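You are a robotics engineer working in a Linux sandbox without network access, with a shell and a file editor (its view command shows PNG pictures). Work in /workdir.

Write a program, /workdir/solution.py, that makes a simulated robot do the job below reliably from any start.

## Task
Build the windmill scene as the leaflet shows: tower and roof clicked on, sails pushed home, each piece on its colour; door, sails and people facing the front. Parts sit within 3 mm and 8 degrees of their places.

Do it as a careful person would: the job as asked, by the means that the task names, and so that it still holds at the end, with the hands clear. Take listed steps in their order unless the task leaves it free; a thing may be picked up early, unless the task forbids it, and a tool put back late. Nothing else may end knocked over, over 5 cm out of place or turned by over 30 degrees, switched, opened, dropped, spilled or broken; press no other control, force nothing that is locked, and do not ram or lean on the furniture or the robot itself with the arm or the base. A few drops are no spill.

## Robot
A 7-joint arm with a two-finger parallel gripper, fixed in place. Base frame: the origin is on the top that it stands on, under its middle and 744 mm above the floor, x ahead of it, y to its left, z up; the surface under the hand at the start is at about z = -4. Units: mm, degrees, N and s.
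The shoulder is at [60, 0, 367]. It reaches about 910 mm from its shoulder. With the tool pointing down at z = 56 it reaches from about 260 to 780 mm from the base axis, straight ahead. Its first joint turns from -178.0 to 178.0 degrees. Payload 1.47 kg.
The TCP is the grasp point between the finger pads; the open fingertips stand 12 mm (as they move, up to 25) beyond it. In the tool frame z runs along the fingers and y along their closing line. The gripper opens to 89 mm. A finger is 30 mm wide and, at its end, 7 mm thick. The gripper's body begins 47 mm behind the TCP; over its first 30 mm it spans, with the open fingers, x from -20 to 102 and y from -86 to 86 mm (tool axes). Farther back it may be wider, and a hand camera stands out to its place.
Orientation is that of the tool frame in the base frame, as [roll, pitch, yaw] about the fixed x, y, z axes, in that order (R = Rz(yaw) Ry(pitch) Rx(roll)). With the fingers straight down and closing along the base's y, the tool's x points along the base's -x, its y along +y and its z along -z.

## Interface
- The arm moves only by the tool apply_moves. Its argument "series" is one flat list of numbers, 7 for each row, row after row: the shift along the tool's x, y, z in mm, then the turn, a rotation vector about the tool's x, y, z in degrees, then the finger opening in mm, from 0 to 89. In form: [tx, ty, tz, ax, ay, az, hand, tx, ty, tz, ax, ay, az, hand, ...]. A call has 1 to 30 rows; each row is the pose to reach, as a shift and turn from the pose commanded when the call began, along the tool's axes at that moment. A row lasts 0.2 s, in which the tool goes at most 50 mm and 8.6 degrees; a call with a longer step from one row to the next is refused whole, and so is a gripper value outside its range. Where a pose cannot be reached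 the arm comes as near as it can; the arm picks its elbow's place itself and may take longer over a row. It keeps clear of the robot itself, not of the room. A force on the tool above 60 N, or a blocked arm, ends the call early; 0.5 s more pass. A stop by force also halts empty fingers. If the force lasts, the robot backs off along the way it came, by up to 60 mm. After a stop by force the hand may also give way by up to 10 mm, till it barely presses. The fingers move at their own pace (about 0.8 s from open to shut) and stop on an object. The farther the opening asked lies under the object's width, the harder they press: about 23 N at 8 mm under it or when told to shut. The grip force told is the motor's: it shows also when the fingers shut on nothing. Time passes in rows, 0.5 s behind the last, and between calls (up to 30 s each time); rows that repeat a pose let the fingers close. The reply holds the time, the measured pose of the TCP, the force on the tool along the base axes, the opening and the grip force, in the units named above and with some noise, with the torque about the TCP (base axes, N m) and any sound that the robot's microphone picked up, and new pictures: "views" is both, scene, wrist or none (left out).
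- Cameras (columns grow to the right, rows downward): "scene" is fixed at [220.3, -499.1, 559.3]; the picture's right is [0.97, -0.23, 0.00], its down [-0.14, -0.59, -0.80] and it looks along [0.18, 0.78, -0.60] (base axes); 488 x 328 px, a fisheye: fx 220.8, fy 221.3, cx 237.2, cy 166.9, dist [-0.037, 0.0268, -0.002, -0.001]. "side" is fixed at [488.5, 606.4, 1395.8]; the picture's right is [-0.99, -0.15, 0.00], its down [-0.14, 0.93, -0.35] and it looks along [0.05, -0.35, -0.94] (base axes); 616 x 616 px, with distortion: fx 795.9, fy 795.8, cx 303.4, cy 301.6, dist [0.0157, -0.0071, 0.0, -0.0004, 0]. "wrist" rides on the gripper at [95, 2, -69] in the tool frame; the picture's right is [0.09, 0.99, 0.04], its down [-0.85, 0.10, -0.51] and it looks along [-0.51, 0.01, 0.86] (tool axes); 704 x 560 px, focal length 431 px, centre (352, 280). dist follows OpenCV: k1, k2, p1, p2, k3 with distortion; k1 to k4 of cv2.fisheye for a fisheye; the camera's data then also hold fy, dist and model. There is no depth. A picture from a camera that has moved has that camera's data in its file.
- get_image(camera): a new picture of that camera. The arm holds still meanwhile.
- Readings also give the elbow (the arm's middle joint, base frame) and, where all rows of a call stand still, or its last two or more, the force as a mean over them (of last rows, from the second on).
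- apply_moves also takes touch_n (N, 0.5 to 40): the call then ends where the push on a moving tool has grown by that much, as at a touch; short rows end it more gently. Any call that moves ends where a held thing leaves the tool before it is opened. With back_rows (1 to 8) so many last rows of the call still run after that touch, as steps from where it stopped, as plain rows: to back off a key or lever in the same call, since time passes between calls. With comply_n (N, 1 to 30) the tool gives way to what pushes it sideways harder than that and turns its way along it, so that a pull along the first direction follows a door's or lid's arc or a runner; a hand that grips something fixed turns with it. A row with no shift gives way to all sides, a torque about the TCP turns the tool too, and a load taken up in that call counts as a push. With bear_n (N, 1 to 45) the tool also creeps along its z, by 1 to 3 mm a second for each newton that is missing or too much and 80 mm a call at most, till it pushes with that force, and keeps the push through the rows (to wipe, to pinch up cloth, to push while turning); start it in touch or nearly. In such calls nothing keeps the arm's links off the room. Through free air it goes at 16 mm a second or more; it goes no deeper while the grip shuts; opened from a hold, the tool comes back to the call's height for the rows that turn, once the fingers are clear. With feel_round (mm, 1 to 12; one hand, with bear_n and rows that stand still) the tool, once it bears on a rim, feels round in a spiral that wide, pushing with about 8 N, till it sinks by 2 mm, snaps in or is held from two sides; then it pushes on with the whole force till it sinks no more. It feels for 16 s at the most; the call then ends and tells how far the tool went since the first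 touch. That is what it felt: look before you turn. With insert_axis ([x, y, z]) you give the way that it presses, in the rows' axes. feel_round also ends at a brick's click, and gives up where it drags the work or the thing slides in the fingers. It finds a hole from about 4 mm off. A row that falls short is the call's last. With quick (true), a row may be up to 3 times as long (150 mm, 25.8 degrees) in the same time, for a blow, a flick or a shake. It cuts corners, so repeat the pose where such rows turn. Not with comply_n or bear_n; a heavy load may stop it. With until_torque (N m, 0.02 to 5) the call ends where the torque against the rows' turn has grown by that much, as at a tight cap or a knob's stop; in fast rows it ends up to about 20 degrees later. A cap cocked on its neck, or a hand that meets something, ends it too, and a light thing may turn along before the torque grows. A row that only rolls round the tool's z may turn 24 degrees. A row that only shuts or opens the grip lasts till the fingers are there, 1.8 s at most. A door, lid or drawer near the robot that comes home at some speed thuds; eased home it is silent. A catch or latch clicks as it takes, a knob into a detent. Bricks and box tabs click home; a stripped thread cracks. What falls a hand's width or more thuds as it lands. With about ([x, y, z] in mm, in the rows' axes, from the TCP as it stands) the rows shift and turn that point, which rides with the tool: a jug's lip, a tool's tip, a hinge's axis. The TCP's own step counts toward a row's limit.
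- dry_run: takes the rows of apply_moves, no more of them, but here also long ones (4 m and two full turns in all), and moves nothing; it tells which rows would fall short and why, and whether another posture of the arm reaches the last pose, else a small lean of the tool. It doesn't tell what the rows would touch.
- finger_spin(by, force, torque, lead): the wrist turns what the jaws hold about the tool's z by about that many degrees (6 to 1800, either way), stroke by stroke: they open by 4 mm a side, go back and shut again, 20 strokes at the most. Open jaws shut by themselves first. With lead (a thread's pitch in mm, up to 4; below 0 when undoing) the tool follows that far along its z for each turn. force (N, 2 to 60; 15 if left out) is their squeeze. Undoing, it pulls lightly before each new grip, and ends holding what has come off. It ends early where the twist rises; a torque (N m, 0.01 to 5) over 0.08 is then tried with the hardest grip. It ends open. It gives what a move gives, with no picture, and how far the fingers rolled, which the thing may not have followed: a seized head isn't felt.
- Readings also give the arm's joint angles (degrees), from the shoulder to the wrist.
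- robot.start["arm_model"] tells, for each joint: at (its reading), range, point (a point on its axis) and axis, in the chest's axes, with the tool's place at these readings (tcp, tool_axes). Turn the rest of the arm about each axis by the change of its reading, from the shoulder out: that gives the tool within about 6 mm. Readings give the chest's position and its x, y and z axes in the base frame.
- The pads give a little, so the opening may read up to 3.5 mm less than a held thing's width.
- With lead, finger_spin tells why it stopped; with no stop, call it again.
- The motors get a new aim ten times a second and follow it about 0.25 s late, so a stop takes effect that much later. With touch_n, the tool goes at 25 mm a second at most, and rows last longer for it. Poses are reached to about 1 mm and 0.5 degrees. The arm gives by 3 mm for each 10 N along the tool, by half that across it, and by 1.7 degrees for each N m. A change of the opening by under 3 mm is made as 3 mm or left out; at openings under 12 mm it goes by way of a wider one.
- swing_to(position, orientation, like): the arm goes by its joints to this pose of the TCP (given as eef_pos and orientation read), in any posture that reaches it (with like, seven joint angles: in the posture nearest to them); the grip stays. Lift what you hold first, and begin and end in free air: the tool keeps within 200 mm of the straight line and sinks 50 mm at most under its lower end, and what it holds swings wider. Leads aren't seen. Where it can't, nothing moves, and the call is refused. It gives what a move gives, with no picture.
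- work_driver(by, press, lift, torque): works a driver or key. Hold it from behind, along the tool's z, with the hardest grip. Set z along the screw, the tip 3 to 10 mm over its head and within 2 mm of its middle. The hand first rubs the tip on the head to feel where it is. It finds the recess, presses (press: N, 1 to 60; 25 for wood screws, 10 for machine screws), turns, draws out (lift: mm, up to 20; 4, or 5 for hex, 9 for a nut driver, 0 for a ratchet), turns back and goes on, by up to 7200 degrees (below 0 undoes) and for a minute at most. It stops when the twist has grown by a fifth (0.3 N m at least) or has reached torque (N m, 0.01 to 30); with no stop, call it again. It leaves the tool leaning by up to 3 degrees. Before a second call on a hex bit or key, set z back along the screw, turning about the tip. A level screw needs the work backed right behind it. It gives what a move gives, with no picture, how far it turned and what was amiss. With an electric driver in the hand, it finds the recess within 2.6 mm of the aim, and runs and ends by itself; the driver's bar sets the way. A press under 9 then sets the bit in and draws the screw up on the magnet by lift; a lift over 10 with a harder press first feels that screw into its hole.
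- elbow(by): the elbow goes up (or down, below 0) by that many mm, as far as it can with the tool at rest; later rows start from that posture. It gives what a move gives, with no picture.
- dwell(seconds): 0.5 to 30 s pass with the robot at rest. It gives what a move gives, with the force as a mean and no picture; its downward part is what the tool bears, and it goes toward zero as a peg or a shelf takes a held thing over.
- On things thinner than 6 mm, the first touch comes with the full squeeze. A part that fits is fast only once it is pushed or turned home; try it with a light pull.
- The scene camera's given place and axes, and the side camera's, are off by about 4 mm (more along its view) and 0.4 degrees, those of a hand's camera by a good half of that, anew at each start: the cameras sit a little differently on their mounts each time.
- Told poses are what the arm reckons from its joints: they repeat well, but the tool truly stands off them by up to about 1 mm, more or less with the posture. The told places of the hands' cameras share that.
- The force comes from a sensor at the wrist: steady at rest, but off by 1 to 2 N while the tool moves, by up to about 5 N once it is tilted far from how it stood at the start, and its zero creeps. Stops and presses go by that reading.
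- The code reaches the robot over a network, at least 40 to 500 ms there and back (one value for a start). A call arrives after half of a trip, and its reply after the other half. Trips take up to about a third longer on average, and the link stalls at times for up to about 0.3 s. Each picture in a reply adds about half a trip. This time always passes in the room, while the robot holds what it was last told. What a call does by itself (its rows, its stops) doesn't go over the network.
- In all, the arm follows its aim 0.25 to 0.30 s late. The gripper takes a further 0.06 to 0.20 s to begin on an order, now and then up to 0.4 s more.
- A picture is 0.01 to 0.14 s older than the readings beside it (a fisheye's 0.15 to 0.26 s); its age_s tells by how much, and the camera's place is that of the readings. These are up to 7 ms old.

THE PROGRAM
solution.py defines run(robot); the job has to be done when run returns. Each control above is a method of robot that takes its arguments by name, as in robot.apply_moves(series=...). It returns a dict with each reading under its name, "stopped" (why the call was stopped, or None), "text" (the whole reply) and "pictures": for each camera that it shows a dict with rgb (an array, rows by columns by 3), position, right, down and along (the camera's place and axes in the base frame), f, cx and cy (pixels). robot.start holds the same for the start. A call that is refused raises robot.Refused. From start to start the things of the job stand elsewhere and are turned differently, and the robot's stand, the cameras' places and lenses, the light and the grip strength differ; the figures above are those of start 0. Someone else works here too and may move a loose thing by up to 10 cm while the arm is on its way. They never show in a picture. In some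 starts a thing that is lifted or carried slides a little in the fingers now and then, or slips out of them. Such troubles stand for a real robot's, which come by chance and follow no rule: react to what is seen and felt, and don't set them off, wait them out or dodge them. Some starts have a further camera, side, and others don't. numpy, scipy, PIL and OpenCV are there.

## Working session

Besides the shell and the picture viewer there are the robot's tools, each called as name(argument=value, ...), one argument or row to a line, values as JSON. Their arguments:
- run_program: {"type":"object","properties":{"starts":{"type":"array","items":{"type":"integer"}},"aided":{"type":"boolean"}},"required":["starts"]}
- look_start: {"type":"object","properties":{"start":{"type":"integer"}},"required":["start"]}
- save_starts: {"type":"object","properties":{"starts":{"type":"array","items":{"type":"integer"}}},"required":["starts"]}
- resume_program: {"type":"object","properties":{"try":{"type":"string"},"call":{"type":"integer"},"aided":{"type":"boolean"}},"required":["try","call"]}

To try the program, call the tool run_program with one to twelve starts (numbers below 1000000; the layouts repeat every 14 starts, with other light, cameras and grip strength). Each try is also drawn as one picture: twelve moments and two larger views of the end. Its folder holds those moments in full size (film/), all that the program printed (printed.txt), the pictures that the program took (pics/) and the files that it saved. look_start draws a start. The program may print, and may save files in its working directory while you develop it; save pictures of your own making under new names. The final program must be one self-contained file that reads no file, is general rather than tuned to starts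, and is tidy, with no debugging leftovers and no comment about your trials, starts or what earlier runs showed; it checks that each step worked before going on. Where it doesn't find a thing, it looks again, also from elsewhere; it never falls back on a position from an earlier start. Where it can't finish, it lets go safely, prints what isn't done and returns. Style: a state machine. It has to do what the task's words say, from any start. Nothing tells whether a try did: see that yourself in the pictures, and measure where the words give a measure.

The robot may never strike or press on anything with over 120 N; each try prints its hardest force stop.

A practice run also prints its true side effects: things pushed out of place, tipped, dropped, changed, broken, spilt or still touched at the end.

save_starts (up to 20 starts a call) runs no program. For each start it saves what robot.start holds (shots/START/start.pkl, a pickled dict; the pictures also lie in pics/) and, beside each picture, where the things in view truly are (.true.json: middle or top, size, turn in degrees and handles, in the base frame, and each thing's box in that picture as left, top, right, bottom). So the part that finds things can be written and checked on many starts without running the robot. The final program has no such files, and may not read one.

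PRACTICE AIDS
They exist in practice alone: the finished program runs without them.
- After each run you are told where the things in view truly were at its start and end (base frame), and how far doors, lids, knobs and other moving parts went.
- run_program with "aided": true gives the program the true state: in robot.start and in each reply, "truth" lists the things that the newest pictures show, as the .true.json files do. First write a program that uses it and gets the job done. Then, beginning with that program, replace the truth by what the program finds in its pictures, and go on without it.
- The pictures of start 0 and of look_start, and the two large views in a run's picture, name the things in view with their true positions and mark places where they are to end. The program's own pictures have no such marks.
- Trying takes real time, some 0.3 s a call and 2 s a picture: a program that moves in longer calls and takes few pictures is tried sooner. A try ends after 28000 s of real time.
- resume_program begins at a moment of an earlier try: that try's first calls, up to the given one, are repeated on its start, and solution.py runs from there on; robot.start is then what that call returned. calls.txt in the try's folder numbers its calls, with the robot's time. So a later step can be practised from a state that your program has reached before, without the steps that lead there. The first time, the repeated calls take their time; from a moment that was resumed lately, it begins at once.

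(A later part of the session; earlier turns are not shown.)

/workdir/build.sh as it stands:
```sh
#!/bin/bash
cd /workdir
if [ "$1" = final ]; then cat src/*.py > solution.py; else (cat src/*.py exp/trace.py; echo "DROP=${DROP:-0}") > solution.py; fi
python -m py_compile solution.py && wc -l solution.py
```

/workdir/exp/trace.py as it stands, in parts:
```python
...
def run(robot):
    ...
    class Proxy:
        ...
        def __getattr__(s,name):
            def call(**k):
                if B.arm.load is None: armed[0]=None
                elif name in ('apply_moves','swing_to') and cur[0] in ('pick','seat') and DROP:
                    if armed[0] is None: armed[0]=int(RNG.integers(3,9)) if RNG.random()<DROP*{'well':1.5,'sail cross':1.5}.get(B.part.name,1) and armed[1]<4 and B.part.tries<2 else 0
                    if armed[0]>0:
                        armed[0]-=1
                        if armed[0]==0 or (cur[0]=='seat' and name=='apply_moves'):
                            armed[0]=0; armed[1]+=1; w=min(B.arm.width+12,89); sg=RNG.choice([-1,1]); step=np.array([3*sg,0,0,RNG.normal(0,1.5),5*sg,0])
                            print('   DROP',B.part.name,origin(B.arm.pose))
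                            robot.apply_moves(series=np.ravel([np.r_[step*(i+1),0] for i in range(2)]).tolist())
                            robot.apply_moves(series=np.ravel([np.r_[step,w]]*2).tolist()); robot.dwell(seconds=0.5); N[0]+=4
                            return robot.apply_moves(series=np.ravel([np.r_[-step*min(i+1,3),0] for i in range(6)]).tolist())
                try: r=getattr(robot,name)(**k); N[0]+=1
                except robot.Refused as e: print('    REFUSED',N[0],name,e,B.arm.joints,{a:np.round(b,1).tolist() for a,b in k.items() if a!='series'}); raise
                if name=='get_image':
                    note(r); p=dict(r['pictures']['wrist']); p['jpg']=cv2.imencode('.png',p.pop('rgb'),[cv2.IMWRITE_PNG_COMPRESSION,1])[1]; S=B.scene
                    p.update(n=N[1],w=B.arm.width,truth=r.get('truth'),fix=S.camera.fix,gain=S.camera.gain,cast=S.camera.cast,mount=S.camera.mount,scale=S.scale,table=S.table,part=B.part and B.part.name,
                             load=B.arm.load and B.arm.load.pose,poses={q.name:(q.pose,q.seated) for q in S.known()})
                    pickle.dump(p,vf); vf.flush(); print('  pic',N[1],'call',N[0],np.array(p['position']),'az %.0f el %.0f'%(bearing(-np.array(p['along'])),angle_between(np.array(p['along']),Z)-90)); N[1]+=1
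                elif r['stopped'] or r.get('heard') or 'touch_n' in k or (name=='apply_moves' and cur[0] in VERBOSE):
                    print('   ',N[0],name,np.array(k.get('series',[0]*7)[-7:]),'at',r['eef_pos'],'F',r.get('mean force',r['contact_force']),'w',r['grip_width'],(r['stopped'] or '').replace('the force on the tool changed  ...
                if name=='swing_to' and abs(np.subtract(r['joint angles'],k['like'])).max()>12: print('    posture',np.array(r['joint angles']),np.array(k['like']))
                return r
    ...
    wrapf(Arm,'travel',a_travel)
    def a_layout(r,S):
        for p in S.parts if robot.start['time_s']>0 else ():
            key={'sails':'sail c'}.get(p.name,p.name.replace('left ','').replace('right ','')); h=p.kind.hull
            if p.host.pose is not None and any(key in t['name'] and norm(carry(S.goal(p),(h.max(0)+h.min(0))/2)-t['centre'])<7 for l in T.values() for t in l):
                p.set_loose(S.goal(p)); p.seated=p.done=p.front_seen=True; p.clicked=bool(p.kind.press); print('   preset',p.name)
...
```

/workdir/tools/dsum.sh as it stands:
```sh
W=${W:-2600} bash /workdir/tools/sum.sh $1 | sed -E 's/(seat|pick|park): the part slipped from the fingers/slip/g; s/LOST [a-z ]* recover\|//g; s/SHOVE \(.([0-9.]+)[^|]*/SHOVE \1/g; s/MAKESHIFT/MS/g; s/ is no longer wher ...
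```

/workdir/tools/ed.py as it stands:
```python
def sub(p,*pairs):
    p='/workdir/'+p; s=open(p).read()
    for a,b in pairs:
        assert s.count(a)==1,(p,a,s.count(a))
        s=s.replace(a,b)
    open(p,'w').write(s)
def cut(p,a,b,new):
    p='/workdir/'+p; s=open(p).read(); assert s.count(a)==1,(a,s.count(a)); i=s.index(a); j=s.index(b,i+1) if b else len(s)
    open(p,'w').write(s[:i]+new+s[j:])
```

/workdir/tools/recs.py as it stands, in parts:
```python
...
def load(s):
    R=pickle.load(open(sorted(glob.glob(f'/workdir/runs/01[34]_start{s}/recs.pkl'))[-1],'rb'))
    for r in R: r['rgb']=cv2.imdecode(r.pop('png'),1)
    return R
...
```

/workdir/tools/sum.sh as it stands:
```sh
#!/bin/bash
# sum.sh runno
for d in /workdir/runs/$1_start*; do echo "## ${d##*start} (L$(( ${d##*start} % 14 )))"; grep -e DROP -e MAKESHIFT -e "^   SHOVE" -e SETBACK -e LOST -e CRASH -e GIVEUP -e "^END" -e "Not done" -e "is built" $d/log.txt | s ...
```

run_program(
  starts=[128,129,130,131,132,133,134,135,136,137,138,139],
)

```text
start 128: the program ran to its end; ended at 907 s after 507 calls; force stops 0; side effects: none; picture: runs/036_start128/film.png
truly, at the start (base frame, mm): plaster hill middle [549.0, -268.0, 5.0], turned 93.0 degrees; sail cross middle [732.0, -418.0, 35.0], turned -107.0 degrees; clay cypress middle [180.0, -331.0, 46.0], turned 178.0 degrees; clay cypress middle [105.0, -252.0, 46.0], turned -139.0 degrees; brown shepherd figure middle [122.0, -336.0, 27.0], turned 43.0 degrees; red drummer figure middle [-12.0, -493.0, 27.0], turned 27.0 degrees; clay well middle [127.0, -407.0, 8.0], turned -1.0 degrees; clay sack middle [394.0, -107.0, 15.0], turned 28.0 degrees; white miller figure middle [-4.0, -348.0, 27.0], turned 78.0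 degrees; purple lavender seller figure middle [358.0, -320.0, 27.0], turned 98.0 degrees; blue water carrier figure middle [48.0, -292.0, 27.0], turned 103.0 degrees; mill tower middle [732.0, -254.0, 20.0], turned 83.0 degrees; mill roof middle [724.0, -66.0, 26.0], turned -118.0 degrees
truly, at the end (base frame, mm): plaster hill middle [548.0, -267.0, 5.0], turned 92.0 degrees; sail cross middle [541.0, -325.0, 134.0], turned -87.0 degrees; clay cypress middle [507.0, -398.0, 62.0], turned 37.0 degrees; clay cypress middle [496.0, -139.0, 62.0], turned -38.0 degrees; brown shepherd figure middle [502.0, -251.0, 43.0], turned 93.0 degrees; red drummer figure middle [499.0, -195.0, 43.0], turned 92.0 degrees; clay well middle [546.0, -161.0, 24.0], turned -179.0 degrees; clay sack middle [600.0, -394.0, 31.0], turned 143.0 degrees; white miller figure middle [595.0, -248.0, 43.0], turned 92.0 degrees; purple lavender seller figure middle [593.0, -192.0, 43.0], turned 93.0 degrees; blue water carrier figure middle [591.0, -136.0, 43.0], turned 93.0 degrees; mill tower middle [517.0, -326.0, 64.0], turned 92.0 degrees; mill roof middle [517.0, -326.0, 144.0], turned 92.0 degrees
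The scene is built.

start 129: the program ran to its end; ended at 1839 s after 1203 calls; force stops 0; side effects: none; picture: runs/036_start129/film.png
truly, at the start (base frame, mm): plaster hill middle [564.0, 73.0, 4.0], turned -143.0 degrees; sail cross middle [806.0, 279.0, 24.0], turned 106.0 degrees; clay cypress middle [377.0, -133.0, 51.0], turned -142.0 degrees; clay cypress middle [510.0, -290.0, 51.0], turned -100.0 degrees; brown shepherd figure middle [299.0, -256.0, 29.0], turned 165.0 degrees; red drummer figure middle [362.0, -259.0, 29.0], turned -161.0 degrees; clay well middle [425.0, -123.0, 7.0], turned -56.0 degrees; clay sack middle [509.0, -133.0, 16.0], turned -34.0 degrees; white miller figure middle [312.0, 46.0, 29.0], turned -95.0 degrees; purple lavender seller figure middle [258.0, -168.0, 29.0], turned -92.0 degrees; blue water carrier figure middle [212.0, -6.0, 29.0], turned 57.0 degrees; mill tower middle [500.0, 270.0, 21.0], turned 16.0 degrees; mill roof middle [677.0, 380.0, 28.0], turned 82.0 degrees
truly, at the end (base frame, mm): plaster hill middle [563.0, 74.0, 4.0], turned -143.0 degrees; sail cross middle [621.0, 106.0, 150.0], turned 56.0 degrees; clay cypress middle [478.0, -57.0, 69.0], turned -179.0 degrees; clay cypress middle [711.0, 120.0, 69.0], turned -15.0 degrees; brown shepherd figure middle [578.0, 22.0, 47.0], turned -142.0 degrees; red drummer figure middle [527.0, -17.0, 47.0], turned -141.0 degrees; clay well middle [467.0, 4.0, 25.0], turned 139.0 degrees; clay sack middle [648.0, 203.0, 34.0], turned -117.0 degrees; white miller figure middle [515.0, 107.0, 47.0], turned -141.0 degrees; purple lavender seller figure middle [464.0, 67.0, 47.0], turned -142.0 degrees; blue water carrier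 figure middle [413.0, 30.0, 47.0], turned -144.0 degrees; mill tower middle [637.0, 84.0, 70.0], turned -144.0 degrees; mill roof middle [637.0, 84.0, 161.0], turned -143.0 degrees
pick: the part slipped from the fingers
seat: the sail cross does not go in
pick: the sail cross is no longer where it was
pick: the sail cross is no longer where it was
pick: the sail cross is no longer where it was
pick: the sail cross is no longer where it was
check: the miller is not in its place
The scene is built.

start 130: the program ran to its end; ended at 824 s after 517 calls; force stops 0; side effects: none; picture: runs/036_start130/film.png
truly, at the start (base frame, mm): plaster hill middle [454.0, 29.0, 3.0], turned -130.0 degrees; sail cross middle [694.0, 244.0, 38.0], turned -152.0 degrees; clay cypress middle [215.0, -56.0, 51.0], turned -169.0 degrees; clay cypress middle [330.0, -245.0, 51.0], turned -113.0 degrees; brown shepherd figure middle [323.0, -189.0, 29.0], turned 114.0 degrees; red drummer figure middle [213.0, -208.0, 29.0], turned 40.0 degrees; clay well middle [230.0, -253.0, 7.0], turned -91.0 degrees; clay sack middle [190.0, -351.0, 15.0], turned -109.0 degrees; white miller figure middle [407.0, -208.0, 29.0], turned -160.0 degrees; purple lavender seller figure middle [289.0, -273.0, 29.0], turned 145.0 degrees; blue water carrier figure middle [327.0, 149.0, 29.0], turned 67.0 degrees; mill tower middle [382.0, 242.0, 21.0], turned -71.0 degrees; mill roof middle [593.0, 456.0, 28.0], turned -139.0 degrees; sail holder middle [694.0, 244.0, 15.0], turned -106.0 degrees; purple cotton reel middle [714.0, 389.0, 11.0], turned -91.0 degrees; red cotton reel middle [700.0, 449.0, 11.0], turned -125.0 degrees
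truly, at the end (base frame, mm): plaster hill middle [454.0, 29.0, 3.0], turned -130.0 degrees; sail cross middle [504.0, 73.0, 152.0], turned 52.0 degrees; clay cypress middle [591.0, 110.0, 69.0], turned -123.0 degrees; clay cypress middle [401.0, -119.0, 69.0], turned -45.0 degrees; brown shepherd figure middle [482.0, -19.0, 48.0], turned -127.0 degrees; red drummer figure middle [441.0, -69.0, 48.0], turned -130.0 degrees; clay well middle [375.0, -63.0, 25.0], turned -114.0 degrees; clay sack middle [507.0, 179.0, 34.0], turned 45.0 degrees; white miller figure middle [399.0, 50.0, 48.0], turned -129.0 degrees; purple lavender seller figure middle [357.0, 1.0, 48.0], turned -128.0 degrees; blue water carrier figure middle [316.0, -49.0, 48.0], turned -129.0 degrees; mill tower middle [526.0, 57.0, 71.0], turned -130.0 degrees; mill roof middle [526.0, 57.0, 164.0], turned -129.0 degrees
The scene is built.

start 131: the program ran to its end; ended at 1017 s after 638 calls; force stops 0; side effects: none; picture: runs/036_start131/film.png
truly, at the start (base frame, mm): plaster hill middle [502.0, 255.0, 6.0], turned 133.0 degrees; sail cross middle [805.0, 324.0, 36.0], turned -85.0 degrees; clay cypress middle [396.0, -94.0, 47.0], turned -152.0 degrees; clay cypress middle [271.0, 54.0, 47.0], turned -159.0 degrees; brown shepherd figure middle [460.0, 69.0, 29.0], turned 58.0 degrees; red drummer figure middle [227.0, -211.0, 29.0], turned -115.0 degrees; clay well middle [246.0, -28.0, 9.0], turned 166.0 degrees; clay sack middle [391.0, -160.0, 17.0], turned 1.0 degrees; white miller figure middle [331.0, -59.0, 29.0], turned -68.0 degrees; purple lavender seller figure middle [554.0, -1.0, 29.0], turned 130.0 degrees; blue water carrier figure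 middle [368.0, 133.0, 29.0], turned 175.0 degrees; mill tower middle [603.0, 404.0, 21.0], turned -162.0 degrees; mill roof middle [699.0, 537.0, 27.0], turned -90.0 degrees; leaflet middle [676.0, -93.0, 130.0], turned -136.0 degrees
truly, at the end (base frame, mm): plaster hill middle [502.0, 255.0, 6.0], turned 133.0 degrees; sail cross middle [535.0, 207.0, 134.0], turned 97.0 degrees; clay cypress middle [381.0, 317.0, 63.0], turned -57.0 degrees; clay cypress middle [555.0, 129.0, 63.0], turned 142.0 degrees; brown shepherd figure middle [457.0, 237.0, 45.0], turned 132.0 degrees; red drummer figure middle [420.0, 278.0, 45.0], turned 133.0 degrees; clay well middle [432.0, 332.0, 25.0], turned -167.0 degrees; clay sack middle [623.0, 192.0, 32.0], turned 108.0 degrees; white miller figure middle [526.0, 300.0, 45.0], turned 132.0 degrees; purple lavender seller figure middle [488.0, 341.0, 45.0], turned 132.0 degrees; blue water carrier figure middle [450.0, 382.0, 45.0], turned 132.0 degrees; mill tower middle [517.0, 191.0, 65.0], turned 133.0 degrees; mill roof middle [517.0, 191.0, 145.0], turned 133.0 degrees
seat: the hill is no longer where it was
The scene is built.

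start 132: the program ran to its end; ended at 955 s after 547 calls; force stops 0; side effects: none; picture: runs/036_start132/film.png
truly, at the start (base frame, mm): plaster hill middle [210.0, 363.0, 9.0], turned 173.0 degrees; sail cross middle [511.0, 649.0, 42.0], turned 157.0 degrees; clay cypress middle [444.0, -18.0, 54.0], turned -70.0 degrees; clay cypress middle [441.0, 77.0, 54.0], turned -101.0 degrees; brown shepherd figure middle [364.0, 46.0, 34.0], turned -21.0 degrees; red drummer figure middle [420.0, 135.0, 34.0], turned -164.0 degrees; clay well middle [468.0, 293.0, 12.0], turned 142.0 degrees; clay sack middle [190.0, 20.0, 20.0], turned 109.0 degrees; white miller figure middle [305.0, 170.0, 34.0], turned -107.0 degrees; purple lavender seller figure middle [267.0, -104.0, 34.0], turned 85.0 degrees; blue water carrier figure middle [441.0, 231.0, 34.0], turned 17.0 degrees; mill tower middle [150.0, 581.0, 25.0], turned 130.0 degrees; mill roof middle [350.0, 649.0, 32.0], turned -45.0 degrees; leaflet middle [613.0, 328.0, 127.0], turned -94.0 degrees
truly, at the end (base frame, mm): plaster hill middle [210.0, 362.0, 9.0], turned 172.0 degrees; sail cross middle [271.0, 344.0, 150.0], turned 172.0 degrees; clay cypress middle [343.0, 292.0, 72.0], turned -132.0 degrees; clay cypress middle [63.0, 330.0, 72.0], turned 22.0 degrees; brown shepherd figure middle [185.0, 315.0, 51.0], turned 173.0 degrees; red drummer figure middle [124.0, 323.0, 51.0], turned 173.0 degrees; clay well middle [97.0, 380.0, 30.0], turned 130.0 degrees; clay sack middle [357.0, 393.0, 38.0], turned -160.0 degrees; white miller figure middle [199.0, 416.0, 51.0], turned 172.0 degrees; purple lavender seller figure middle [138.0, 426.0, 51.0], turned 172.0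 degrees; blue water carrier figure middle [76.0, 433.0, 51.0], turned 172.0 degrees; mill tower middle [268.0, 318.0, 73.0], turned 176.0 degrees; mill roof middle [268.0, 318.0, 161.0], turned 173.0 degrees
The scene is built.

start 133: the program ran to its end; ended at 1064 s after 602 calls; force stops 0; side effects: none; picture: runs/036_start133/film.png
truly, at the start (base frame, mm): plaster hill middle [187.0, 452.0, 6.0], turned -2.0 degrees; sail cross middle [404.0, 659.0, 40.0], turned 68.0 degrees; clay cypress middle [202.0, 277.0, 53.0], turned -107.0 degrees; clay cypress middle [438.0, 20.0, 53.0], turned -117.0 degrees; brown shepherd figure middle [231.0, 49.0, 32.0], turned 175.0 degrees; red drummer figure middle [342.0, 57.0, 32.0], turned 6.0 degrees; clay well middle [368.0, 270.0, 9.0], turned -53.0 degrees; clay sack middle [251.0, -55.0, 18.0], turned 152.0 degrees; white miller figure middle [435.0, 256.0, 32.0], turned 170.0 degrees; purple lavender seller figure middle [344.0, 217.0, 32.0], turned -110.0 degrees; blue water carrier figure middle [110.0, 253.0, 32.0], turned -106.0 degrees; mill tower middle [217.0, 717.0, 23.0], turned 179.0 degrees; mill roof middle [191.0, 609.0, 30.0], turned -26.0 degrees
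truly, at the end (base frame, mm): plaster hill middle [187.0, 452.0, 6.0], turned -2.0 degrees; sail cross middle [121.0, 464.0, 155.0], turned 142.0 degrees; clay cypress middle [339.0, 501.0, 72.0], turned 165.0 degrees; clay cypress middle [40.0, 511.0, 72.0], turned 20.0 degrees; brown shepherd figure middle [209.0, 504.0, 50.0], turned -3.0 degrees; red drummer figure middle [274.0, 502.0, 50.0], turned -1.0 degrees; clay well middle [309.0, 445.0, 27.0], turned 126.0 degrees; clay sack middle [37.0, 402.0, 36.0], turned 126.0 degrees; white miller figure middle [206.0, 395.0, 50.0], turned -1.0 degrees; purple lavender seller figure middle [270.0, 392.0, 50.0], turned -2.0 degrees; blue water carrier figure middle [335.0, 391.0, 50.0], turned -1.0 degrees; mill tower middle [121.0, 492.0, 73.0], turned -2.0 degrees; mill roof middle [121.0, 492.0, 167.0], turned -2.0 degrees
The scene is built.

start 134: the program ran to its end; ended at 1837 s after 1176 calls; force stops 0; side effects: none; picture: runs/036_start134/film.png
truly, at the start (base frame, mm): plaster hill middle [373.0, 332.0, 6.0], turned -92.0 degrees; sail cross middle [513.0, 601.0, 24.0], turned -179.0 degrees; clay cypress middle [266.0, 62.0, 48.0], turned -113.0 degrees; clay cypress middle [209.0, 156.0, 48.0], turned -123.0 degrees; brown shepherd figure middle [355.0, -32.0, 29.0], turned 176.0 degrees; red drummer figure middle [402.0, -120.0, 29.0], turned 78.0 degrees; clay well middle [282.0, -135.0, 9.0], turned 113.0 degrees; clay sack middle [414.0, 19.0, 17.0], turned -80.0 degrees; white miller figure middle [428.0, 102.0, 29.0], turned 28.0 degrees; purple lavender seller figure middle [294.0, -73.0, 29.0], turned -132.0 degrees; blue water carrier figure middle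 [359.0, 91.0, 29.0], turned -132.0 degrees; mill tower middle [330.0, 614.0, 21.0], turned -7.0 degrees; mill roof middle [201.0, 314.0, 28.0], turned 5.0 degrees; leaflet middle [607.0, 255.0, 124.0], turned -93.0 degrees
truly, at the end (base frame, mm): plaster hill middle [373.0, 331.0, 6.0], turned -92.0 degrees; sail cross middle [384.0, 391.0, 139.0], turned 113.0 degrees; clay cypress middle [427.0, 462.0, 65.0], turned -46.0 degrees; clay cypress middle [417.0, 195.0, 65.0], turned -89.0 degrees; brown shepherd figure middle [420.0, 312.0, 46.0], turned -93.0 degrees; red drummer figure middle [417.0, 253.0, 46.0], turned -91.0 degrees; clay well middle [368.0, 222.0, 25.0], turned -45.0 degrees; clay sack middle [330.0, 466.0, 33.0], turned 111.0 degrees; white miller figure middle [322.0, 315.0, 46.0], turned -90.0 degrees; purple lavender seller figure middle [321.0, 256.0, 46.0], turned -92.0 degrees; blue water carrier figure middle [319.0, 199.0, 46.0], turned -91.0 degrees; mill tower middle [409.0, 389.0, 66.0], turned -94.0 degrees; mill roof middle [409.0, 389.0, 150.0], turned -92.0 degrees
pick: the fingers did not close on the tower
inspect: the tower is no longer where it was
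check: the miller is not in its place
check: the miller is not in its place
check: the miller is not in its place
check: the miller is not in its place
check: the miller is not in its place
check: the miller is not in its place
check: the miller is not in its place
check: the miller is not in its place
check: the miller is not in its place
check: the miller is not in its place
check: the miller is not in its place
check: the miller is not in its place
check: the miller is not in its place
check: the miller is not in its place
check: the miller is not in its place
check: the miller is not in its place
check: the miller is not in its place
Not done: miller.

start 135: the program ran to its end; ended at 1276 s after 659 calls; force stops 0; side effects: none; picture: runs/036_start135/film.png
truly, at the start (base frame, mm): plaster hill middle [486.0, 142.0, 4.0], turned -129.0 degrees; sail cross middle [708.0, 319.0, 36.0], turned -131.0 degrees; clay cypress middle [364.0, -151.0, 48.0], turned -115.0 degrees; clay cypress middle [434.0, -291.0, 48.0], turned -123.0 degrees; brown shepherd figure middle [478.0, -103.0, 28.0], turned -54.0 degrees; red drummer figure middle [299.0, 276.0, 28.0], turned -119.0 degrees; clay well middle [210.0, 119.0, 7.0], turned 48.0 degrees; clay sack middle [336.0, 138.0, 15.0], turned 158.0 degrees; white miller figure middle [418.0, 329.0, 28.0], turned 94.0 degrees; purple lavender seller figure middle [293.0, -44.0, 28.0], turned -81.0 degrees; blue water carrier figure middle [320.0, 214.0, 28.0], turned 130.0 degrees; mill tower middle [452.0, 429.0, 20.0], turned 175.0 degrees; mill roof middle [589.0, 353.0, 27.0], turned -34.0 degrees; leaflet middle [714.0, 3.0, 115.0], turned -130.0 degrees
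truly, at the end (base frame, mm): plaster hill middle [486.0, 142.0, 4.0], turned -129.0 degrees; sail cross middle [533.0, 185.0, 144.0], turned 52.0 degrees; clay cypress middle [438.0, 1.0, 66.0], turned -96.0 degrees; clay cypress middle [615.0, 220.0, 66.0], turned -51.0 degrees; brown shepherd figure middle [513.0, 97.0, 45.0], turned -127.0 degrees; red drummer figure middle [476.0, 50.0, 45.0], turned -130.0 degrees; clay well middle [413.0, 54.0, 24.0], turned -180.0 degrees; clay sack middle [535.0, 283.0, 32.0], turned -36.0 degrees; white miller figure middle [434.0, 160.0, 45.0], turned -129.0 degrees; purple lavender seller figure middle [396.0, 114.0, 45.0], turned -127.0 degrees; blue water carrier figure middle [358.0, 66.0, 45.0], turned -129.0 degrees; mill tower middle [554.0, 169.0, 67.0], turned -129.0 degrees; mill roof middle [554.0, 169.0, 155.0], turned -129.0 degrees
pick: the fingers did not close on the well
inspect: the well is no longer where it was
The scene is built.

start 136: the program ran to its end; ended at 943 s after 547 calls; force stops 0; side effects: none; picture: runs/036_start136/film.png
truly, at the start (base frame, mm): plaster hill middle [507.0, 115.0, 5.0], turned -134.0 degrees; sail cross middle [707.0, 325.0, 38.0], turned -35.0 degrees; clay cypress middle [367.0, -129.0, 50.0], turned -148.0 degrees; clay cypress middle [197.0, -151.0, 50.0], turned -115.0 degrees; brown shepherd figure middle [289.0, -24.0, 30.0], turned -92.0 degrees; red drummer figure middle [321.0, -99.0, 30.0], turned 88.0 degrees; clay well middle [255.0, 69.0, 8.0], turned 79.0 degrees; clay sack middle [507.0, -231.0, 16.0], turned 46.0 degrees; white miller figure middle [213.0, -51.0, 30.0], turned -58.0 degrees; purple lavender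 seller figure middle [340.0, -173.0, 30.0], turned -90.0 degrees; blue water carrier figure middle [430.0, -172.0, 30.0], turned 147.0 degrees; mill tower middle [471.0, 300.0, 21.0], turned -155.0 degrees; mill roof middle [554.0, 440.0, 28.0], turned -113.0 degrees
truly, at the end (base frame, mm): plaster hill middle [507.0, 115.0, 5.0], turned -134.0 degrees; sail cross middle [558.0, 153.0, 146.0], turned -39.0 degrees; clay cypress middle [446.0, -22.0, 67.0], turned -170.0 degrees; clay cypress middle [642.0, 179.0, 67.0], turned -32.0 degrees; brown shepherd figure middle [530.0, 67.0, 47.0], turned -135.0 degrees; red drummer figure middle [486.0, 23.0, 47.0], turned -134.0 degrees; clay well middle [425.0, 34.0, 26.0], turned 168.0 degrees; clay sack middle [568.0, 251.0, 34.0], turned -116.0 degrees; white miller figure middle [457.0, 138.0, 47.0], turned -136.0 degrees; purple lavender seller figure middle [413.0, 94.0, 47.0], turned -134.0 degrees; blue water carrier figure middle [370.0, 51.0, 47.0], turned -134.0 degrees; mill tower middle [577.0, 135.0, 69.0], turned -135.0 degrees; mill roof middle [577.0, 135.0, 157.0], turned -133.0 degrees
The scene is built.

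start 137: the program ran to its end; ended at 1189 s after 723 calls; force stops 0; side effects: none; picture: runs/036_start137/film.png
truly, at the start (base frame, mm): plaster hill middle [198.0, 460.0, 12.0], turned 15.0 degrees; sail cross middle [403.0, 737.0, 32.0], turned -7.0 degrees; clay cypress middle [143.0, 315.0, 58.0], turned -117.0 degrees; clay cypress middle [447.0, 39.0, 58.0], turned -57.0 degrees; brown shepherd figure middle [417.0, 198.0, 37.0], turned 112.0 degrees; red drummer figure middle [377.0, 263.0, 37.0], turned 46.0 degrees; clay well middle [330.0, 158.0, 15.0], turned 120.0 degrees; clay sack middle [280.0, 187.0, 23.0], turned -120.0 degrees; white miller figure middle [160.0, 100.0, 37.0], turned -69.0 degrees; purple lavender seller figure middle [350.0, 308.0, 37.0], turned 23.0 degrees; blue water carrier figure middle [409.0, 318.0, 37.0], turned -135.0 degrees; mill tower middle [192.0, 632.0, 28.0], turned -166.0 degrees; mill roof middle [117.0, 764.0, 35.0], turned 63.0 degrees; leaflet middle [559.0, 391.0, 133.0], turned -87.0 degrees
truly, at the end (base frame, mm): plaster hill middle [198.0, 460.0, 12.0], turned 15.0 degrees; sail cross middle [133.0, 453.0, 155.0], turned -166.0 degrees; clay cypress middle [323.0, 547.0, 75.0], turned -175.0 degrees; clay cypress middle [46.0, 473.0, 75.0], turned 78.0 degrees; brown shepherd figure middle [204.0, 514.0, 55.0], turned 14.0 degrees; red drummer figure middle [264.0, 531.0, 55.0], turned 15.0 degrees; clay well middle [312.0, 489.0, 33.0], turned 29.0 degrees; clay sack middle [74.0, 373.0, 41.0], turned -163.0 degrees; white miller figure middle [230.0, 413.0, 55.0], turned 15.0 degrees; purple lavender seller figure middle [291.0, 430.0, 55.0], turned 14.0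 degrees; blue water carrier figure middle [351.0, 445.0, 55.0], turned 15.0 degrees; mill tower middle [127.0, 479.0, 77.0], turned 15.0 degrees; mill roof middle [127.0, 479.0, 166.0], turned 15.0 degrees
pick: the part slipped from the fingers
seat: the part slipped from the fingers
The scene is built.

start 138: the program ran to its end; ended at 975 s after 574 calls; force stops 0; side effects: none; picture: runs/036_start138/film.png
truly, at the start (base frame, mm): plaster hill middle [359.0, 396.0, 4.0], turned -95.0 degrees; sail cross middle [432.0, 713.0, 35.0], turned -29.0 degrees; clay cypress middle [419.0, 52.0, 47.0], turned -73.0 degrees; clay cypress middle [435.0, 97.0, 47.0], turned -85.0 degrees; brown shepherd figure middle [553.0, 96.0, 27.0], turned -178.0 degrees; red drummer figure middle [294.0, 53.0, 27.0], turned -157.0 degrees; clay well middle [377.0, -21.0, 7.0], turned -29.0 degrees; clay sack middle [359.0, 139.0, 15.0], turned -128.0 degrees; white miller figure middle [257.0, 24.0, 27.0], turned -127.0 degrees; purple lavender seller figure middle [406.0, 191.0, 27.0], turned -159.0 degrees; blue water carrier figure middle [470.0, 362.0, 27.0], turned 96.0 degrees; mill tower middle [179.0, 386.0, 19.0], turned 27.0 degrees; mill roof middle [194.0, 497.0, 26.0], turned -38.0 degrees; leaflet middle [619.0, 391.0, 132.0], turned -95.0 degrees
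truly, at the end (base frame, mm): plaster hill middle [359.0, 397.0, 4.0], turned -95.0 degrees; sail cross middle [374.0, 457.0, 138.0], turned 84.0 degrees; clay cypress middle [396.0, 258.0, 63.0], turned -101.0 degrees; clay cypress middle [421.0, 527.0, 63.0], turned -159.0 degrees; brown shepherd figure middle [405.0, 375.0, 44.0], turned -96.0 degrees; red drummer figure middle [399.0, 316.0, 44.0], turned -98.0 degrees; clay well middle [347.0, 288.0, 23.0], turned 134.0 degrees; clay sack middle [323.0, 536.0, 31.0], turned 99.0 degrees; white miller figure middle [307.0, 384.0, 44.0], turned -97.0 degrees; purple lavender seller figure middle [302.0, 326.0, 44.0], turned -97.0 degrees; blue water carrier figure middle [296.0, 267.0, 44.0], turned -94.0 degrees; mill tower middle [399.0, 454.0, 65.0], turned -96.0 degrees; mill roof middle [399.0, 454.0, 149.0], turned -96.0 degrees
The scene is built.

start 139: the program ran to its end; ended at 1016 s after 551 calls; force stops 0; side effects: none; picture: runs/036_start139/film.png
truly, at the start (base frame, mm): plaster hill middle [310.0, 337.0, 6.0], turned -91.0 degrees; sail cross middle [392.0, 656.0, 32.0], turned -179.0 degrees; clay cypress middle [338.0, 29.0, 53.0], turned -65.0 degrees; clay cypress middle [478.0, 54.0, 53.0], turned -54.0 degrees; brown shepherd figure middle [262.0, -82.0, 32.0], turned 27.0 degrees; red drummer figure middle [413.0, 98.0, 32.0], turned 15.0 degrees; clay well middle [441.0, 287.0, 9.0], turned -30.0 degrees; clay sack middle [309.0, -62.0, 18.0], turned -3.0 degrees; white miller figure middle [182.0, 40.0, 32.0], turned 138.0 degrees; purple lavender seller figure middle [464.0, -25.0, 32.0], turned -74.0 degrees; blue water carrier figure middle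 [395.0, -43.0, 32.0], turned 121.0 degrees; mill tower middle [98.0, 421.0, 23.0], turned 113.0 degrees; mill roof middle [221.0, 576.0, 30.0], turned -6.0 degrees; sail holder middle [342.0, 586.0, 18.0], turned -76.0 degrees; leaflet middle [568.0, 336.0, 130.0], turned -88.0 degrees
truly, at the end (base frame, mm): plaster hill middle [309.0, 335.0, 6.0], turned -91.0 degrees; sail cross middle [320.0, 402.0, 153.0], turned 120.0 degrees; clay cypress middle [364.0, 482.0, 71.0], turned -79.0 degrees; clay cypress middle [361.0, 188.0, 71.0], turned 61.0 degrees; brown shepherd figure middle [361.0, 316.0, 50.0], turned -91.0 degrees; red drummer figure middle [360.0, 251.0, 50.0], turned -91.0 degrees; clay well middle [306.0, 215.0, 27.0], turned 160.0 degrees; clay sack middle [256.0, 484.0, 36.0], turned -178.0 degrees; white miller figure middle [253.0, 317.0, 50.0], turned -91.0 degrees; purple lavender seller figure middle [252.0, 252.0, 50.0], turned -92.0 degrees; blue water carrier figure middle [252.0, 189.0, 50.0], turned -90.0 degrees; mill tower middle [347.0, 401.0, 73.0], turned -91.0 degrees; mill roof middle [347.0, 401.0, 165.0], turned -92.0 degrees
The scene is built.
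```

```bash
cd /workdir
python - <<'E'
import glob,cv2,numpy as np,json
def crops(s,place,idx):
    F=sorted(glob.glob(f'/workdir/runs/036_start{s}/pics/*wrist.png'),key=lambda f:int(f.split('/')[-1].split('_')[0])); T=[]
    for i in idx:
        j=json.load(open(F[i][:-3]+'json')); im=cv2.imread(F[i]); d=np.array(place)-j['position']; z=d@j['along']
        u,v=j['cx']+j['f']*(d@j['right'])/z,j['cy']+j['f']*(d@j['down'])/z; k=250/(2*60*j['f']/z)
        c=cv2.warpAffine(im,np.array([[k,0,125-k*u],[0,k,125-k*v]]),(250,250),flags=cv2.INTER_CUBIC); cv2.putText(c,f'{s}/{i%len(F)}',(3,14),0,0.5,(0,255,255),1); T.append(c)
    return np.hstack(T)
cv2.imwrite('tmp/a.png',np.vstack([crops(134,(322,315,46),range(-10,-4)),crops(129,(515,107,47),[-6,-5,-4,-3,-2,-1])]))
E
```

```text
(no output)
```

View /workdir/tmp/a.png

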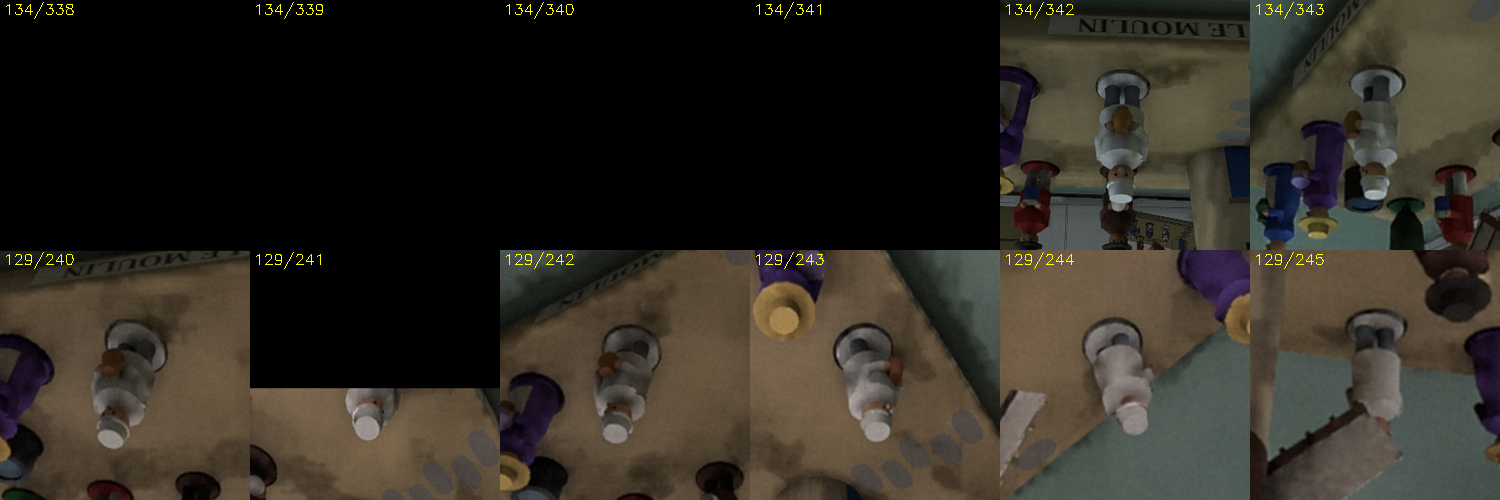

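```bash
cd /workdir && python - <<'E'
import sys; sys.path.insert(0,'tools')
from ed import sub
sub('exp/trace.py',("'sail cross':1.5","'sails':1.5"),("    def a_layout(r,S):\n","    def a_layout(r,S):\n        S.parts[2].name='sails'\n"))
E
./build.sh
```

```text
2317 solution.py
```

run_program(
  starts=[129,131,134,132],
  aided=true,
)

```text
start 129: the program ran to its end; ended at 900 s after 591 calls; force stops 0; side effects: none; picture: runs/037_start129/film.png
truly, at the start (base frame, mm): plaster hill middle [564.0, 73.0, 4.0], turned -143.0 degrees; sail cross middle [806.0, 279.0, 24.0], turned 106.0 degrees; clay cypress middle [377.0, -133.0, 51.0], turned -142.0 degrees; clay cypress middle [510.0, -290.0, 51.0], turned -100.0 degrees; brown shepherd figure middle [299.0, -256.0, 29.0], turned 165.0 degrees; red drummer figure middle [362.0, -259.0, 29.0], turned -161.0 degrees; clay well middle [425.0, -123.0, 7.0], turned -56.0 degrees; clay sack middle [509.0, -133.0, 16.0], turned -34.0 degrees; white miller figure middle [312.0, 46.0, 29.0], turned -95.0 degrees; purple lavender seller figure middle [258.0, -168.0, 29.0], turned -92.0 degrees; blue water carrier figure middle [212.0, -6.0, 29.0], turned 57.0 degrees; mill tower middle [500.0, 270.0, 21.0], turned 16.0 degrees; mill roof middle [677.0, 380.0, 28.0], turned 82.0 degrees
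truly, at the end (base frame, mm): plaster hill middle [564.0, 73.0, 4.0], turned -143.0 degrees; sail cross middle [623.0, 104.0, 150.0], turned -51.0 degrees; clay cypress middle [480.0, -56.0, 69.0], turned 178.0 degrees; clay cypress middle [712.0, 119.0, 69.0], turned -14.0 degrees; brown shepherd figure middle [580.0, 21.0, 47.0], turned -143.0 degrees; red drummer figure middle [529.0, -17.0, 47.0], turned -144.0 degrees; clay well middle [468.0, 4.0, 25.0], turned 142.0 degrees; clay sack middle [650.0, 203.0, 34.0], turned -120.0 degrees; white miller figure middle [516.0, 106.0, 47.0], turned -143.0 degrees; purple lavender seller figure middle [465.0, 68.0, 47.0], turned -143.0 degrees; blue water carrier figure middle [414.0, 30.0, 47.0], turned -143.0 degrees; mill tower middle [639.0, 83.0, 70.0], turned -143.0 degrees; mill roof middle [639.0, 83.0, 161.0], turned -143.0 degrees

start 131: the program ran to its end; ended at 987 s after 617 calls; force stops 0; side effects: none; picture: runs/037_start131/film.png
truly, at the start (base frame, mm): plaster hill middle [502.0, 255.0, 6.0], turned 133.0 degrees; sail cross middle [805.0, 324.0, 36.0], turned -85.0 degrees; clay cypress middle [396.0, -94.0, 47.0], turned -152.0 degrees; clay cypress middle [271.0, 54.0, 47.0], turned -159.0 degrees; brown shepherd figure middle [460.0, 69.0, 29.0], turned 58.0 degrees; red drummer figure middle [227.0, -211.0, 29.0], turned -115.0 degrees; clay well middle [246.0, -28.0, 9.0], turned 166.0 degrees; clay sack middle [391.0, -160.0, 17.0], turned 1.0 degrees; white miller figure middle [331.0, -59.0, 29.0], turned -68.0 degrees; purple lavender seller figure middle [554.0, -1.0, 29.0], turned 130.0 degrees; blue water carrier figure middle [368.0, 133.0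, 29.0], turned 175.0 degrees; mill tower middle [603.0, 404.0, 21.0], turned -162.0 degrees; mill roof middle [699.0, 537.0, 27.0], turned -90.0 degrees; leaflet middle [676.0, -93.0, 130.0], turned -136.0 degrees
truly, at the end (base frame, mm): plaster hill middle [500.0, 252.0, 6.0], turned 133.0 degrees; sail cross middle [533.0, 204.0, 134.0], turned -16.0 degrees; clay cypress middle [379.0, 314.0, 63.0], turned -62.0 degrees; clay cypress middle [554.0, 127.0, 63.0], turned 144.0 degrees; brown shepherd figure middle [456.0, 234.0, 45.0], turned 133.0 degrees; red drummer figure middle [417.0, 274.0, 45.0], turned 133.0 degrees; clay well middle [430.0, 329.0, 25.0], turned -164.0 degrees; clay sack middle [621.0, 190.0, 32.0], turned 48.0 degrees; white miller figure middle [524.0, 297.0, 45.0], turned 130.0 degrees; purple lavender seller figure middle [486.0, 338.0, 45.0], turned 133.0 degrees; blue water carrier figure middle [447.0, 378.0, 45.0], turned 132.0 degrees; mill tower middle [515.0, 188.0, 65.0], turned 133.0 degrees; mill roof middle [515.0, 188.0, 145.0], turned 133.0 degrees

start 134: the program ran to its end; ended at 893 s after 558 calls; force stops 0; side effects: none; picture: runs/037_start134/film.png
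truly, at the start (base frame, mm): plaster hill middle [373.0, 332.0, 6.0], turned -92.0 degrees; sail cross middle [513.0, 601.0, 24.0], turned -179.0 degrees; clay cypress middle [266.0, 62.0, 48.0], turned -113.0 degrees; clay cypress middle [209.0, 156.0, 48.0], turned -123.0 degrees; brown shepherd figure middle [355.0, -32.0, 29.0], turned 176.0 degrees; red drummer figure middle [402.0, -120.0, 29.0], turned 78.0 degrees; clay well middle [282.0, -135.0, 9.0], turned 113.0 degrees; clay sack middle [414.0, 19.0, 17.0], turned -80.0 degrees; white miller figure middle [428.0, 102.0, 29.0], turned 28.0 degrees; purple lavender seller figure middle [294.0, -73.0, 29.0], turned -132.0 degrees; blue water carrier figure middle [359.0, 91.0, 29.0], turned -132.0 degrees; mill tower middle [330.0, 614.0, 21.0], turned -7.0 degrees; mill roof middle [201.0, 314.0, 28.0], turned 5.0 degrees; leaflet middle [607.0, 255.0, 124.0], turned -93.0 degrees
truly, at the end (base frame, mm): plaster hill middle [375.0, 333.0, 6.0], turned -92.0 degrees; sail cross middle [386.0, 392.0, 139.0], turned 154.0 degrees; clay cypress middle [428.0, 464.0, 65.0], turned -24.0 degrees; clay cypress middle [419.0, 198.0, 65.0], turned -101.0 degrees; brown shepherd figure middle [422.0, 314.0, 46.0], turned -92.0 degrees; red drummer figure middle [420.0, 255.0, 46.0], turned -91.0 degrees; clay well middle [371.0, 224.0, 25.0], turned -40.0 degrees; clay sack middle [331.0, 468.0, 33.0], turned 103.0 degrees; white miller figure middle [325.0, 317.0, 46.0], turned -91.0 degrees; purple lavender seller figure middle [323.0, 258.0, 46.0], turned -90.0 degrees; blue water carrier figure middle [322.0, 200.0, 46.0], turned -90.0 degrees; mill tower middle [411.0, 391.0, 66.0], turned -92.0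 degrees; mill roof middle [411.0, 391.0, 150.0], turned -91.0 degrees

start 132: the program ran to its end; ended at 919 s after 526 calls; force stops 0; side effects: none; picture: runs/037_start132/film.png
truly, at the start (base frame, mm): plaster hill middle [210.0, 363.0, 9.0], turned 173.0 degrees; sail cross middle [511.0, 649.0, 42.0], turned 157.0 degrees; clay cypress middle [444.0, -18.0, 54.0], turned -70.0 degrees; clay cypress middle [441.0, 77.0, 54.0], turned -101.0 degrees; brown shepherd figure middle [364.0, 46.0, 34.0], turned -21.0 degrees; red drummer figure middle [420.0, 135.0, 34.0], turned -164.0 degrees; clay well middle [468.0, 293.0, 12.0], turned 142.0 degrees; clay sack middle [190.0, 20.0, 20.0], turned 109.0 degrees; white miller figure middle [305.0, 170.0, 34.0], turned -107.0 degrees; purple lavender seller figure middle [267.0, -104.0, 34.0], turned 85.0 degrees; blue water carrier figure middle [441.0, 231.0, 34.0], turned 17.0 degrees; mill tower middle [150.0, 581.0, 25.0], turned 130.0 degrees; mill roof middle [350.0, 649.0, 32.0], turned -45.0 degrees; leaflet middle [613.0, 328.0, 127.0], turned -94.0 degrees
truly, at the end (base frame, mm): plaster hill middle [210.0, 363.0, 9.0], turned 173.0 degrees; sail cross middle [271.0, 345.0, 150.0], turned 174.0 degrees; clay cypress middle [343.0, 295.0, 72.0], turned -130.0 degrees; clay cypress middle [63.0, 331.0, 72.0], turned 20.0 degrees; brown shepherd figure middle [186.0, 317.0, 51.0], turned 172.0 degrees; red drummer figure middle [125.0, 324.0, 51.0], turned 173.0 degrees; clay well middle [96.0, 380.0, 30.0], turned 130.0 degrees; clay sack middle [356.0, 396.0, 38.0], turned 128.0 degrees; white miller figure middle [198.0, 418.0, 51.0], turned 172.0 degrees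; purple lavender seller figure middle [137.0, 426.0, 51.0], turned 173.0 degrees; blue water carrier figure middle [76.0, 434.0, 51.0], turned 172.0 degrees; mill tower middle [268.0, 320.0, 73.0], turned 171.0 degrees; mill roof middle [268.0, 320.0, 161.0], turned 174.0 degrees
```

```bash
cd /workdir && bash tools/dsum.sh 037 | cut -c1-500; python - <<'E'
import re,glob,collections,numpy as np
Q=collections.defaultdict(list)
for f in glob.glob('runs/03[0147]_*/log.txt')+glob.glob('runs/029_*/log.txt'):
    st=''
    for l in open(f):
        if l.startswith('=='): st=l.split()[1]
        m=re.match(r'\s+measure_seated ([a-z ]+) (\d+) (True|False) ([\d.]+)',l)
        if m: Q[st,'seated',m[1]].append((float(m[4]),f.split('/')[1]))
        m=re.match(r'\s+(refit|confirm_place) ([a-z ]+) (\d+) q ([\d.]+)',l)
        if m: Q[st,m[1],m[2]].append((float(m[4]),f.split('/')[1]))
for k,v in sorted(Q.items()):
    v.sort(); q=[a for a,_ in v]
    if q[1 if len(q)>1 else 0]<0.45: print(k,len(v),q[:6],'med',np.median(q),[b[1:].replace('_start','/') for _,b in v[:3]])
E
```

```text
## 129 (L3)
The scene is built.|END calls [591, 125] t 673 cpu 61|

## 131 (L5)
LOST hill confirm_host|seat: the hill gone|The scene is built.|END calls [617, 144] t 761 cpu 62|

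## 132 (L6)
The scene is built.|END calls [526, 115] t 662 cpu 57|

## 134 (L8)
The scene is built.|END calls [557, 117] t 653 cpu 54|

('CHECK', 'refit', 'tower') 106 [0.34, 0.34, 0.36, 0.36, 0.37, 0.41] med 0.47 ['29/51', '29/51', '29/51']
('CHECK', 'seated', 'sack') 26 [0.31, 0.38, 0.38, 0.38, 0.4, 0.4] med 0.455 ['29/51', '29/48', '34/56']
('CHECK', 'seated', 'sails') 54 [0.39, 0.41, 0.42, 0.43, 0.44, 0.44] med 0.475 ['37/134', '30/111', '30/111']
('CHECK', 'seated', 'tower') 54 [0.43, 0.43, 0.45, 0.45, 0.46, 0.47] med 0.51 ['29/51', '29/51', '29/51']
('PICK', 'confirm_place', 'sails') 63 [0.34, 0.44, 0.44, 0.46, 0.46, 0.47] med 0.56 ['30/116', '29/46', '31/56']
('PRESS', 'refit', 'tower') 51 [0.0, 0.28, 0.31, 0.31, 0.32, 0.33] med 0.44 ['31/53', '30/116', '30/113']
('REVIEW', 'seated', 'sack') 40 [0.39, 0.39, 0.44, 0.45, 0.46, 0.47] med 0.515 ['29/48', '29/48', '29/51']
('REVIEW', 'seated', 'sails') 36 [0.4, 0.4, 0.42, 0.42, 0.44, 0.45] med 0.49 ['30/45', '37/129', '29/48']
('REVIEW', 'seated', 'tower') 41 [0.36, 0.4, 0.4, 0.41, 0.43, 0.43] med 0.5 ['29/51', '29/48', '30/117']
('SEAT', 'refit', 'hill') 729 [0.12, 0.16, 0.2, 0.25, 0.26, 0.33] med 0.63 ['29/51', '30/117', '29/48']
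('SEAT', 'refit', 'roof') 109 [0.0, 0.0, 0.0, 0.0, 0.0, 0.0] med 0.45 ['29/45', '29/45', '29/45']
('SEAT', 'refit', 'tower') 166 [0.0, 0.0, 0.0, 0.0, 0.0, 0.0] med 0.44 ['30/114', '30/117', '30/117']
('SHOVE', 'confirm_place', 'well') 7 [0.28, 0.28, 0.31, 0.31, 0.32, 0.32] med 0.31 ['31/55', '31/55', '31/55']
('TRIM', 'refit', 'tower') 22 [0.0, 0.0, 0.0, 0.0, 0.0, 0.0] med 0.0 ['29/48', '29/48', '29/48']
```

```bash
cd /workdir && grep -E "measure_seated miller" runs/037_*/log.txt runs/030_*/log.txt | awk '{print $1,$4,$6}' | sed 's/runs.//; s/.log.txt://; s/_start/\//' | tr '\n' ';'; echo; grep -A4 "CHECK miller" runs/037_start134/log.txt | cut -c1-160; grep -B12 -A1 "LOST hill" runs/037_start131/log.txt | cut -c1-150 | tail -9; grep -n "def scene_at" -A14 tools/lostshow.py; grep -n "def sections" -A6 tools/*.py | head -10
```

```text
037/129 2 0.66;037/129 4 0.58;037/131 2 0.52;037/131 4 0.67;037/131 4 0.67;037/132 2 0.66;037/132 4 0.69;037/134 2 0.57;037/134 4 0.65;030/111 2 0.6;030/111 4 0.56;030/111 4 0.61;030/112 2 0.61;030/112 4 0.66;030/112 4 0.68;030/113 2 0.73;030/113 4 0.71;030/114 2 0.7;030/114 4 0.7;030/115 2 0.63;030/115 4 0.67;030/116 2 0.63;030/116 4 0.67;030/117 2 0.64;030/117 4 0.61;030/117 4 0.62;030/45 2 0.66;030/45 4 0.67;030/48 2 0.63;030/48 4 0.62;030/51 2 0.66;030/51 4 0.66;
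== CHECK miller call 540 t 635 cpu 51
  pic 111 call 543 [175.4 318.1 144.6] az 180 el 32
  pic 112 call 546 [217.  508.4 187.7] az 120 el 32
   refit hill 2 q 0.54 [-1.3 -1.2  5.1] [-0.   0.   0.1]  ERR [0.5 1.1 7.1] yaw 0.4 tilt 0.0/0
   measure_seated miller 2 True 0.57  ERR [0.1 0.5 1.7] yaw -0.3 tilt 0.5/0
   confirm_place roof 1 q 0.78 [-0.2  0.3 -0. ] [ 0. -0.  0.]  ERR [0.4 0.7 2.1] yaw 0.6 tilt 0.0/0
    134 apply_moves [-54.1   0.   54.1   0.    0.    0.   67.5] at [694.2, 532.5, 36.6] F [-1.04, -0.2, 0.41] w 68.0  
   gripped 54.8 of 55.5
== SEAT roof call 137 t 177 cpu 24
  pic 35 call 141 [513.4 181.2 353.7] az 76 el 77
   measure_load roof 1 q 0.72 [-0.   0.2 -1.2] [-0.   1.4  0. ]  ERR [0.3 0.6 0.4] yaw 0.7 tilt 1.3/0
   refit hill 1 q 0.26 [-0.5  0.9 -0. ] [-0.  -0.  -0.1]  ERR [-0.5 -0.4  1. ] yaw -0.1 tilt 0.0/0
   LOST hill confirm_host
SETBACK seat: the hill is no longer where it was
5:def scene_at(s,ns):
6-    P=pics(s,ns); V=[view_of(P[i]) for i in ns]; f='/workdir/tmp/zone_%s.pkl'%s
7-    if not os.path.exists(f):
8-        _,W,S=survey_of(s); S.map_table(W); S.map_clutter(W); pickle.dump({k:getattr(S,k) for k in ('scale','table','zone','open','walls','clutter')},open(f,'wb'))
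9-    S=Scene(V[0].camera); S.__dict__.update(pickle.load(open(f,'rb'))); S.hill.kind=hill_kind(S.scale); S.lay_out_parts(); set_from(S,P[ns[0]]); return P,V,S
10-if __name__=='__main__':
11-    ims=[]
12-    for a in sys.argv[1:]:
13-        s,name=a.split(':'); ns=after_drop(s,name); P=pics(s,ns+[ns[-1]+1,ns[-1]+2]); best=[]
14-        for n,p in P.items():
15-            if 'rgb' not in p: continue
16-            v=view_of(p)
17-            for t in p['truth']:
18-                if kind_of(t['name'])==name:
19-                    q=carry(inverse(v.pose),np.array(t['centre'],float))
tools/dev.py:70:def sections(s,pat):
tools/dev.py-71-    import re; out=[]
tools/dev.py-72-    for sec in open(rundir(s)+'/log.txt').read().split('\n== ')[1:]:
tools/dev.py-73-        if re.match(pat,sec): out.append((sec.split(' call')[0],[int(x) for x in re.findall(r'  pic (\d+)',sec)]))
tools/dev.py-74-    return out
tools/dev.py-75-def set_from(S,p):
tools/dev.py-76-    for q in (S.hill,*S.parts):
```

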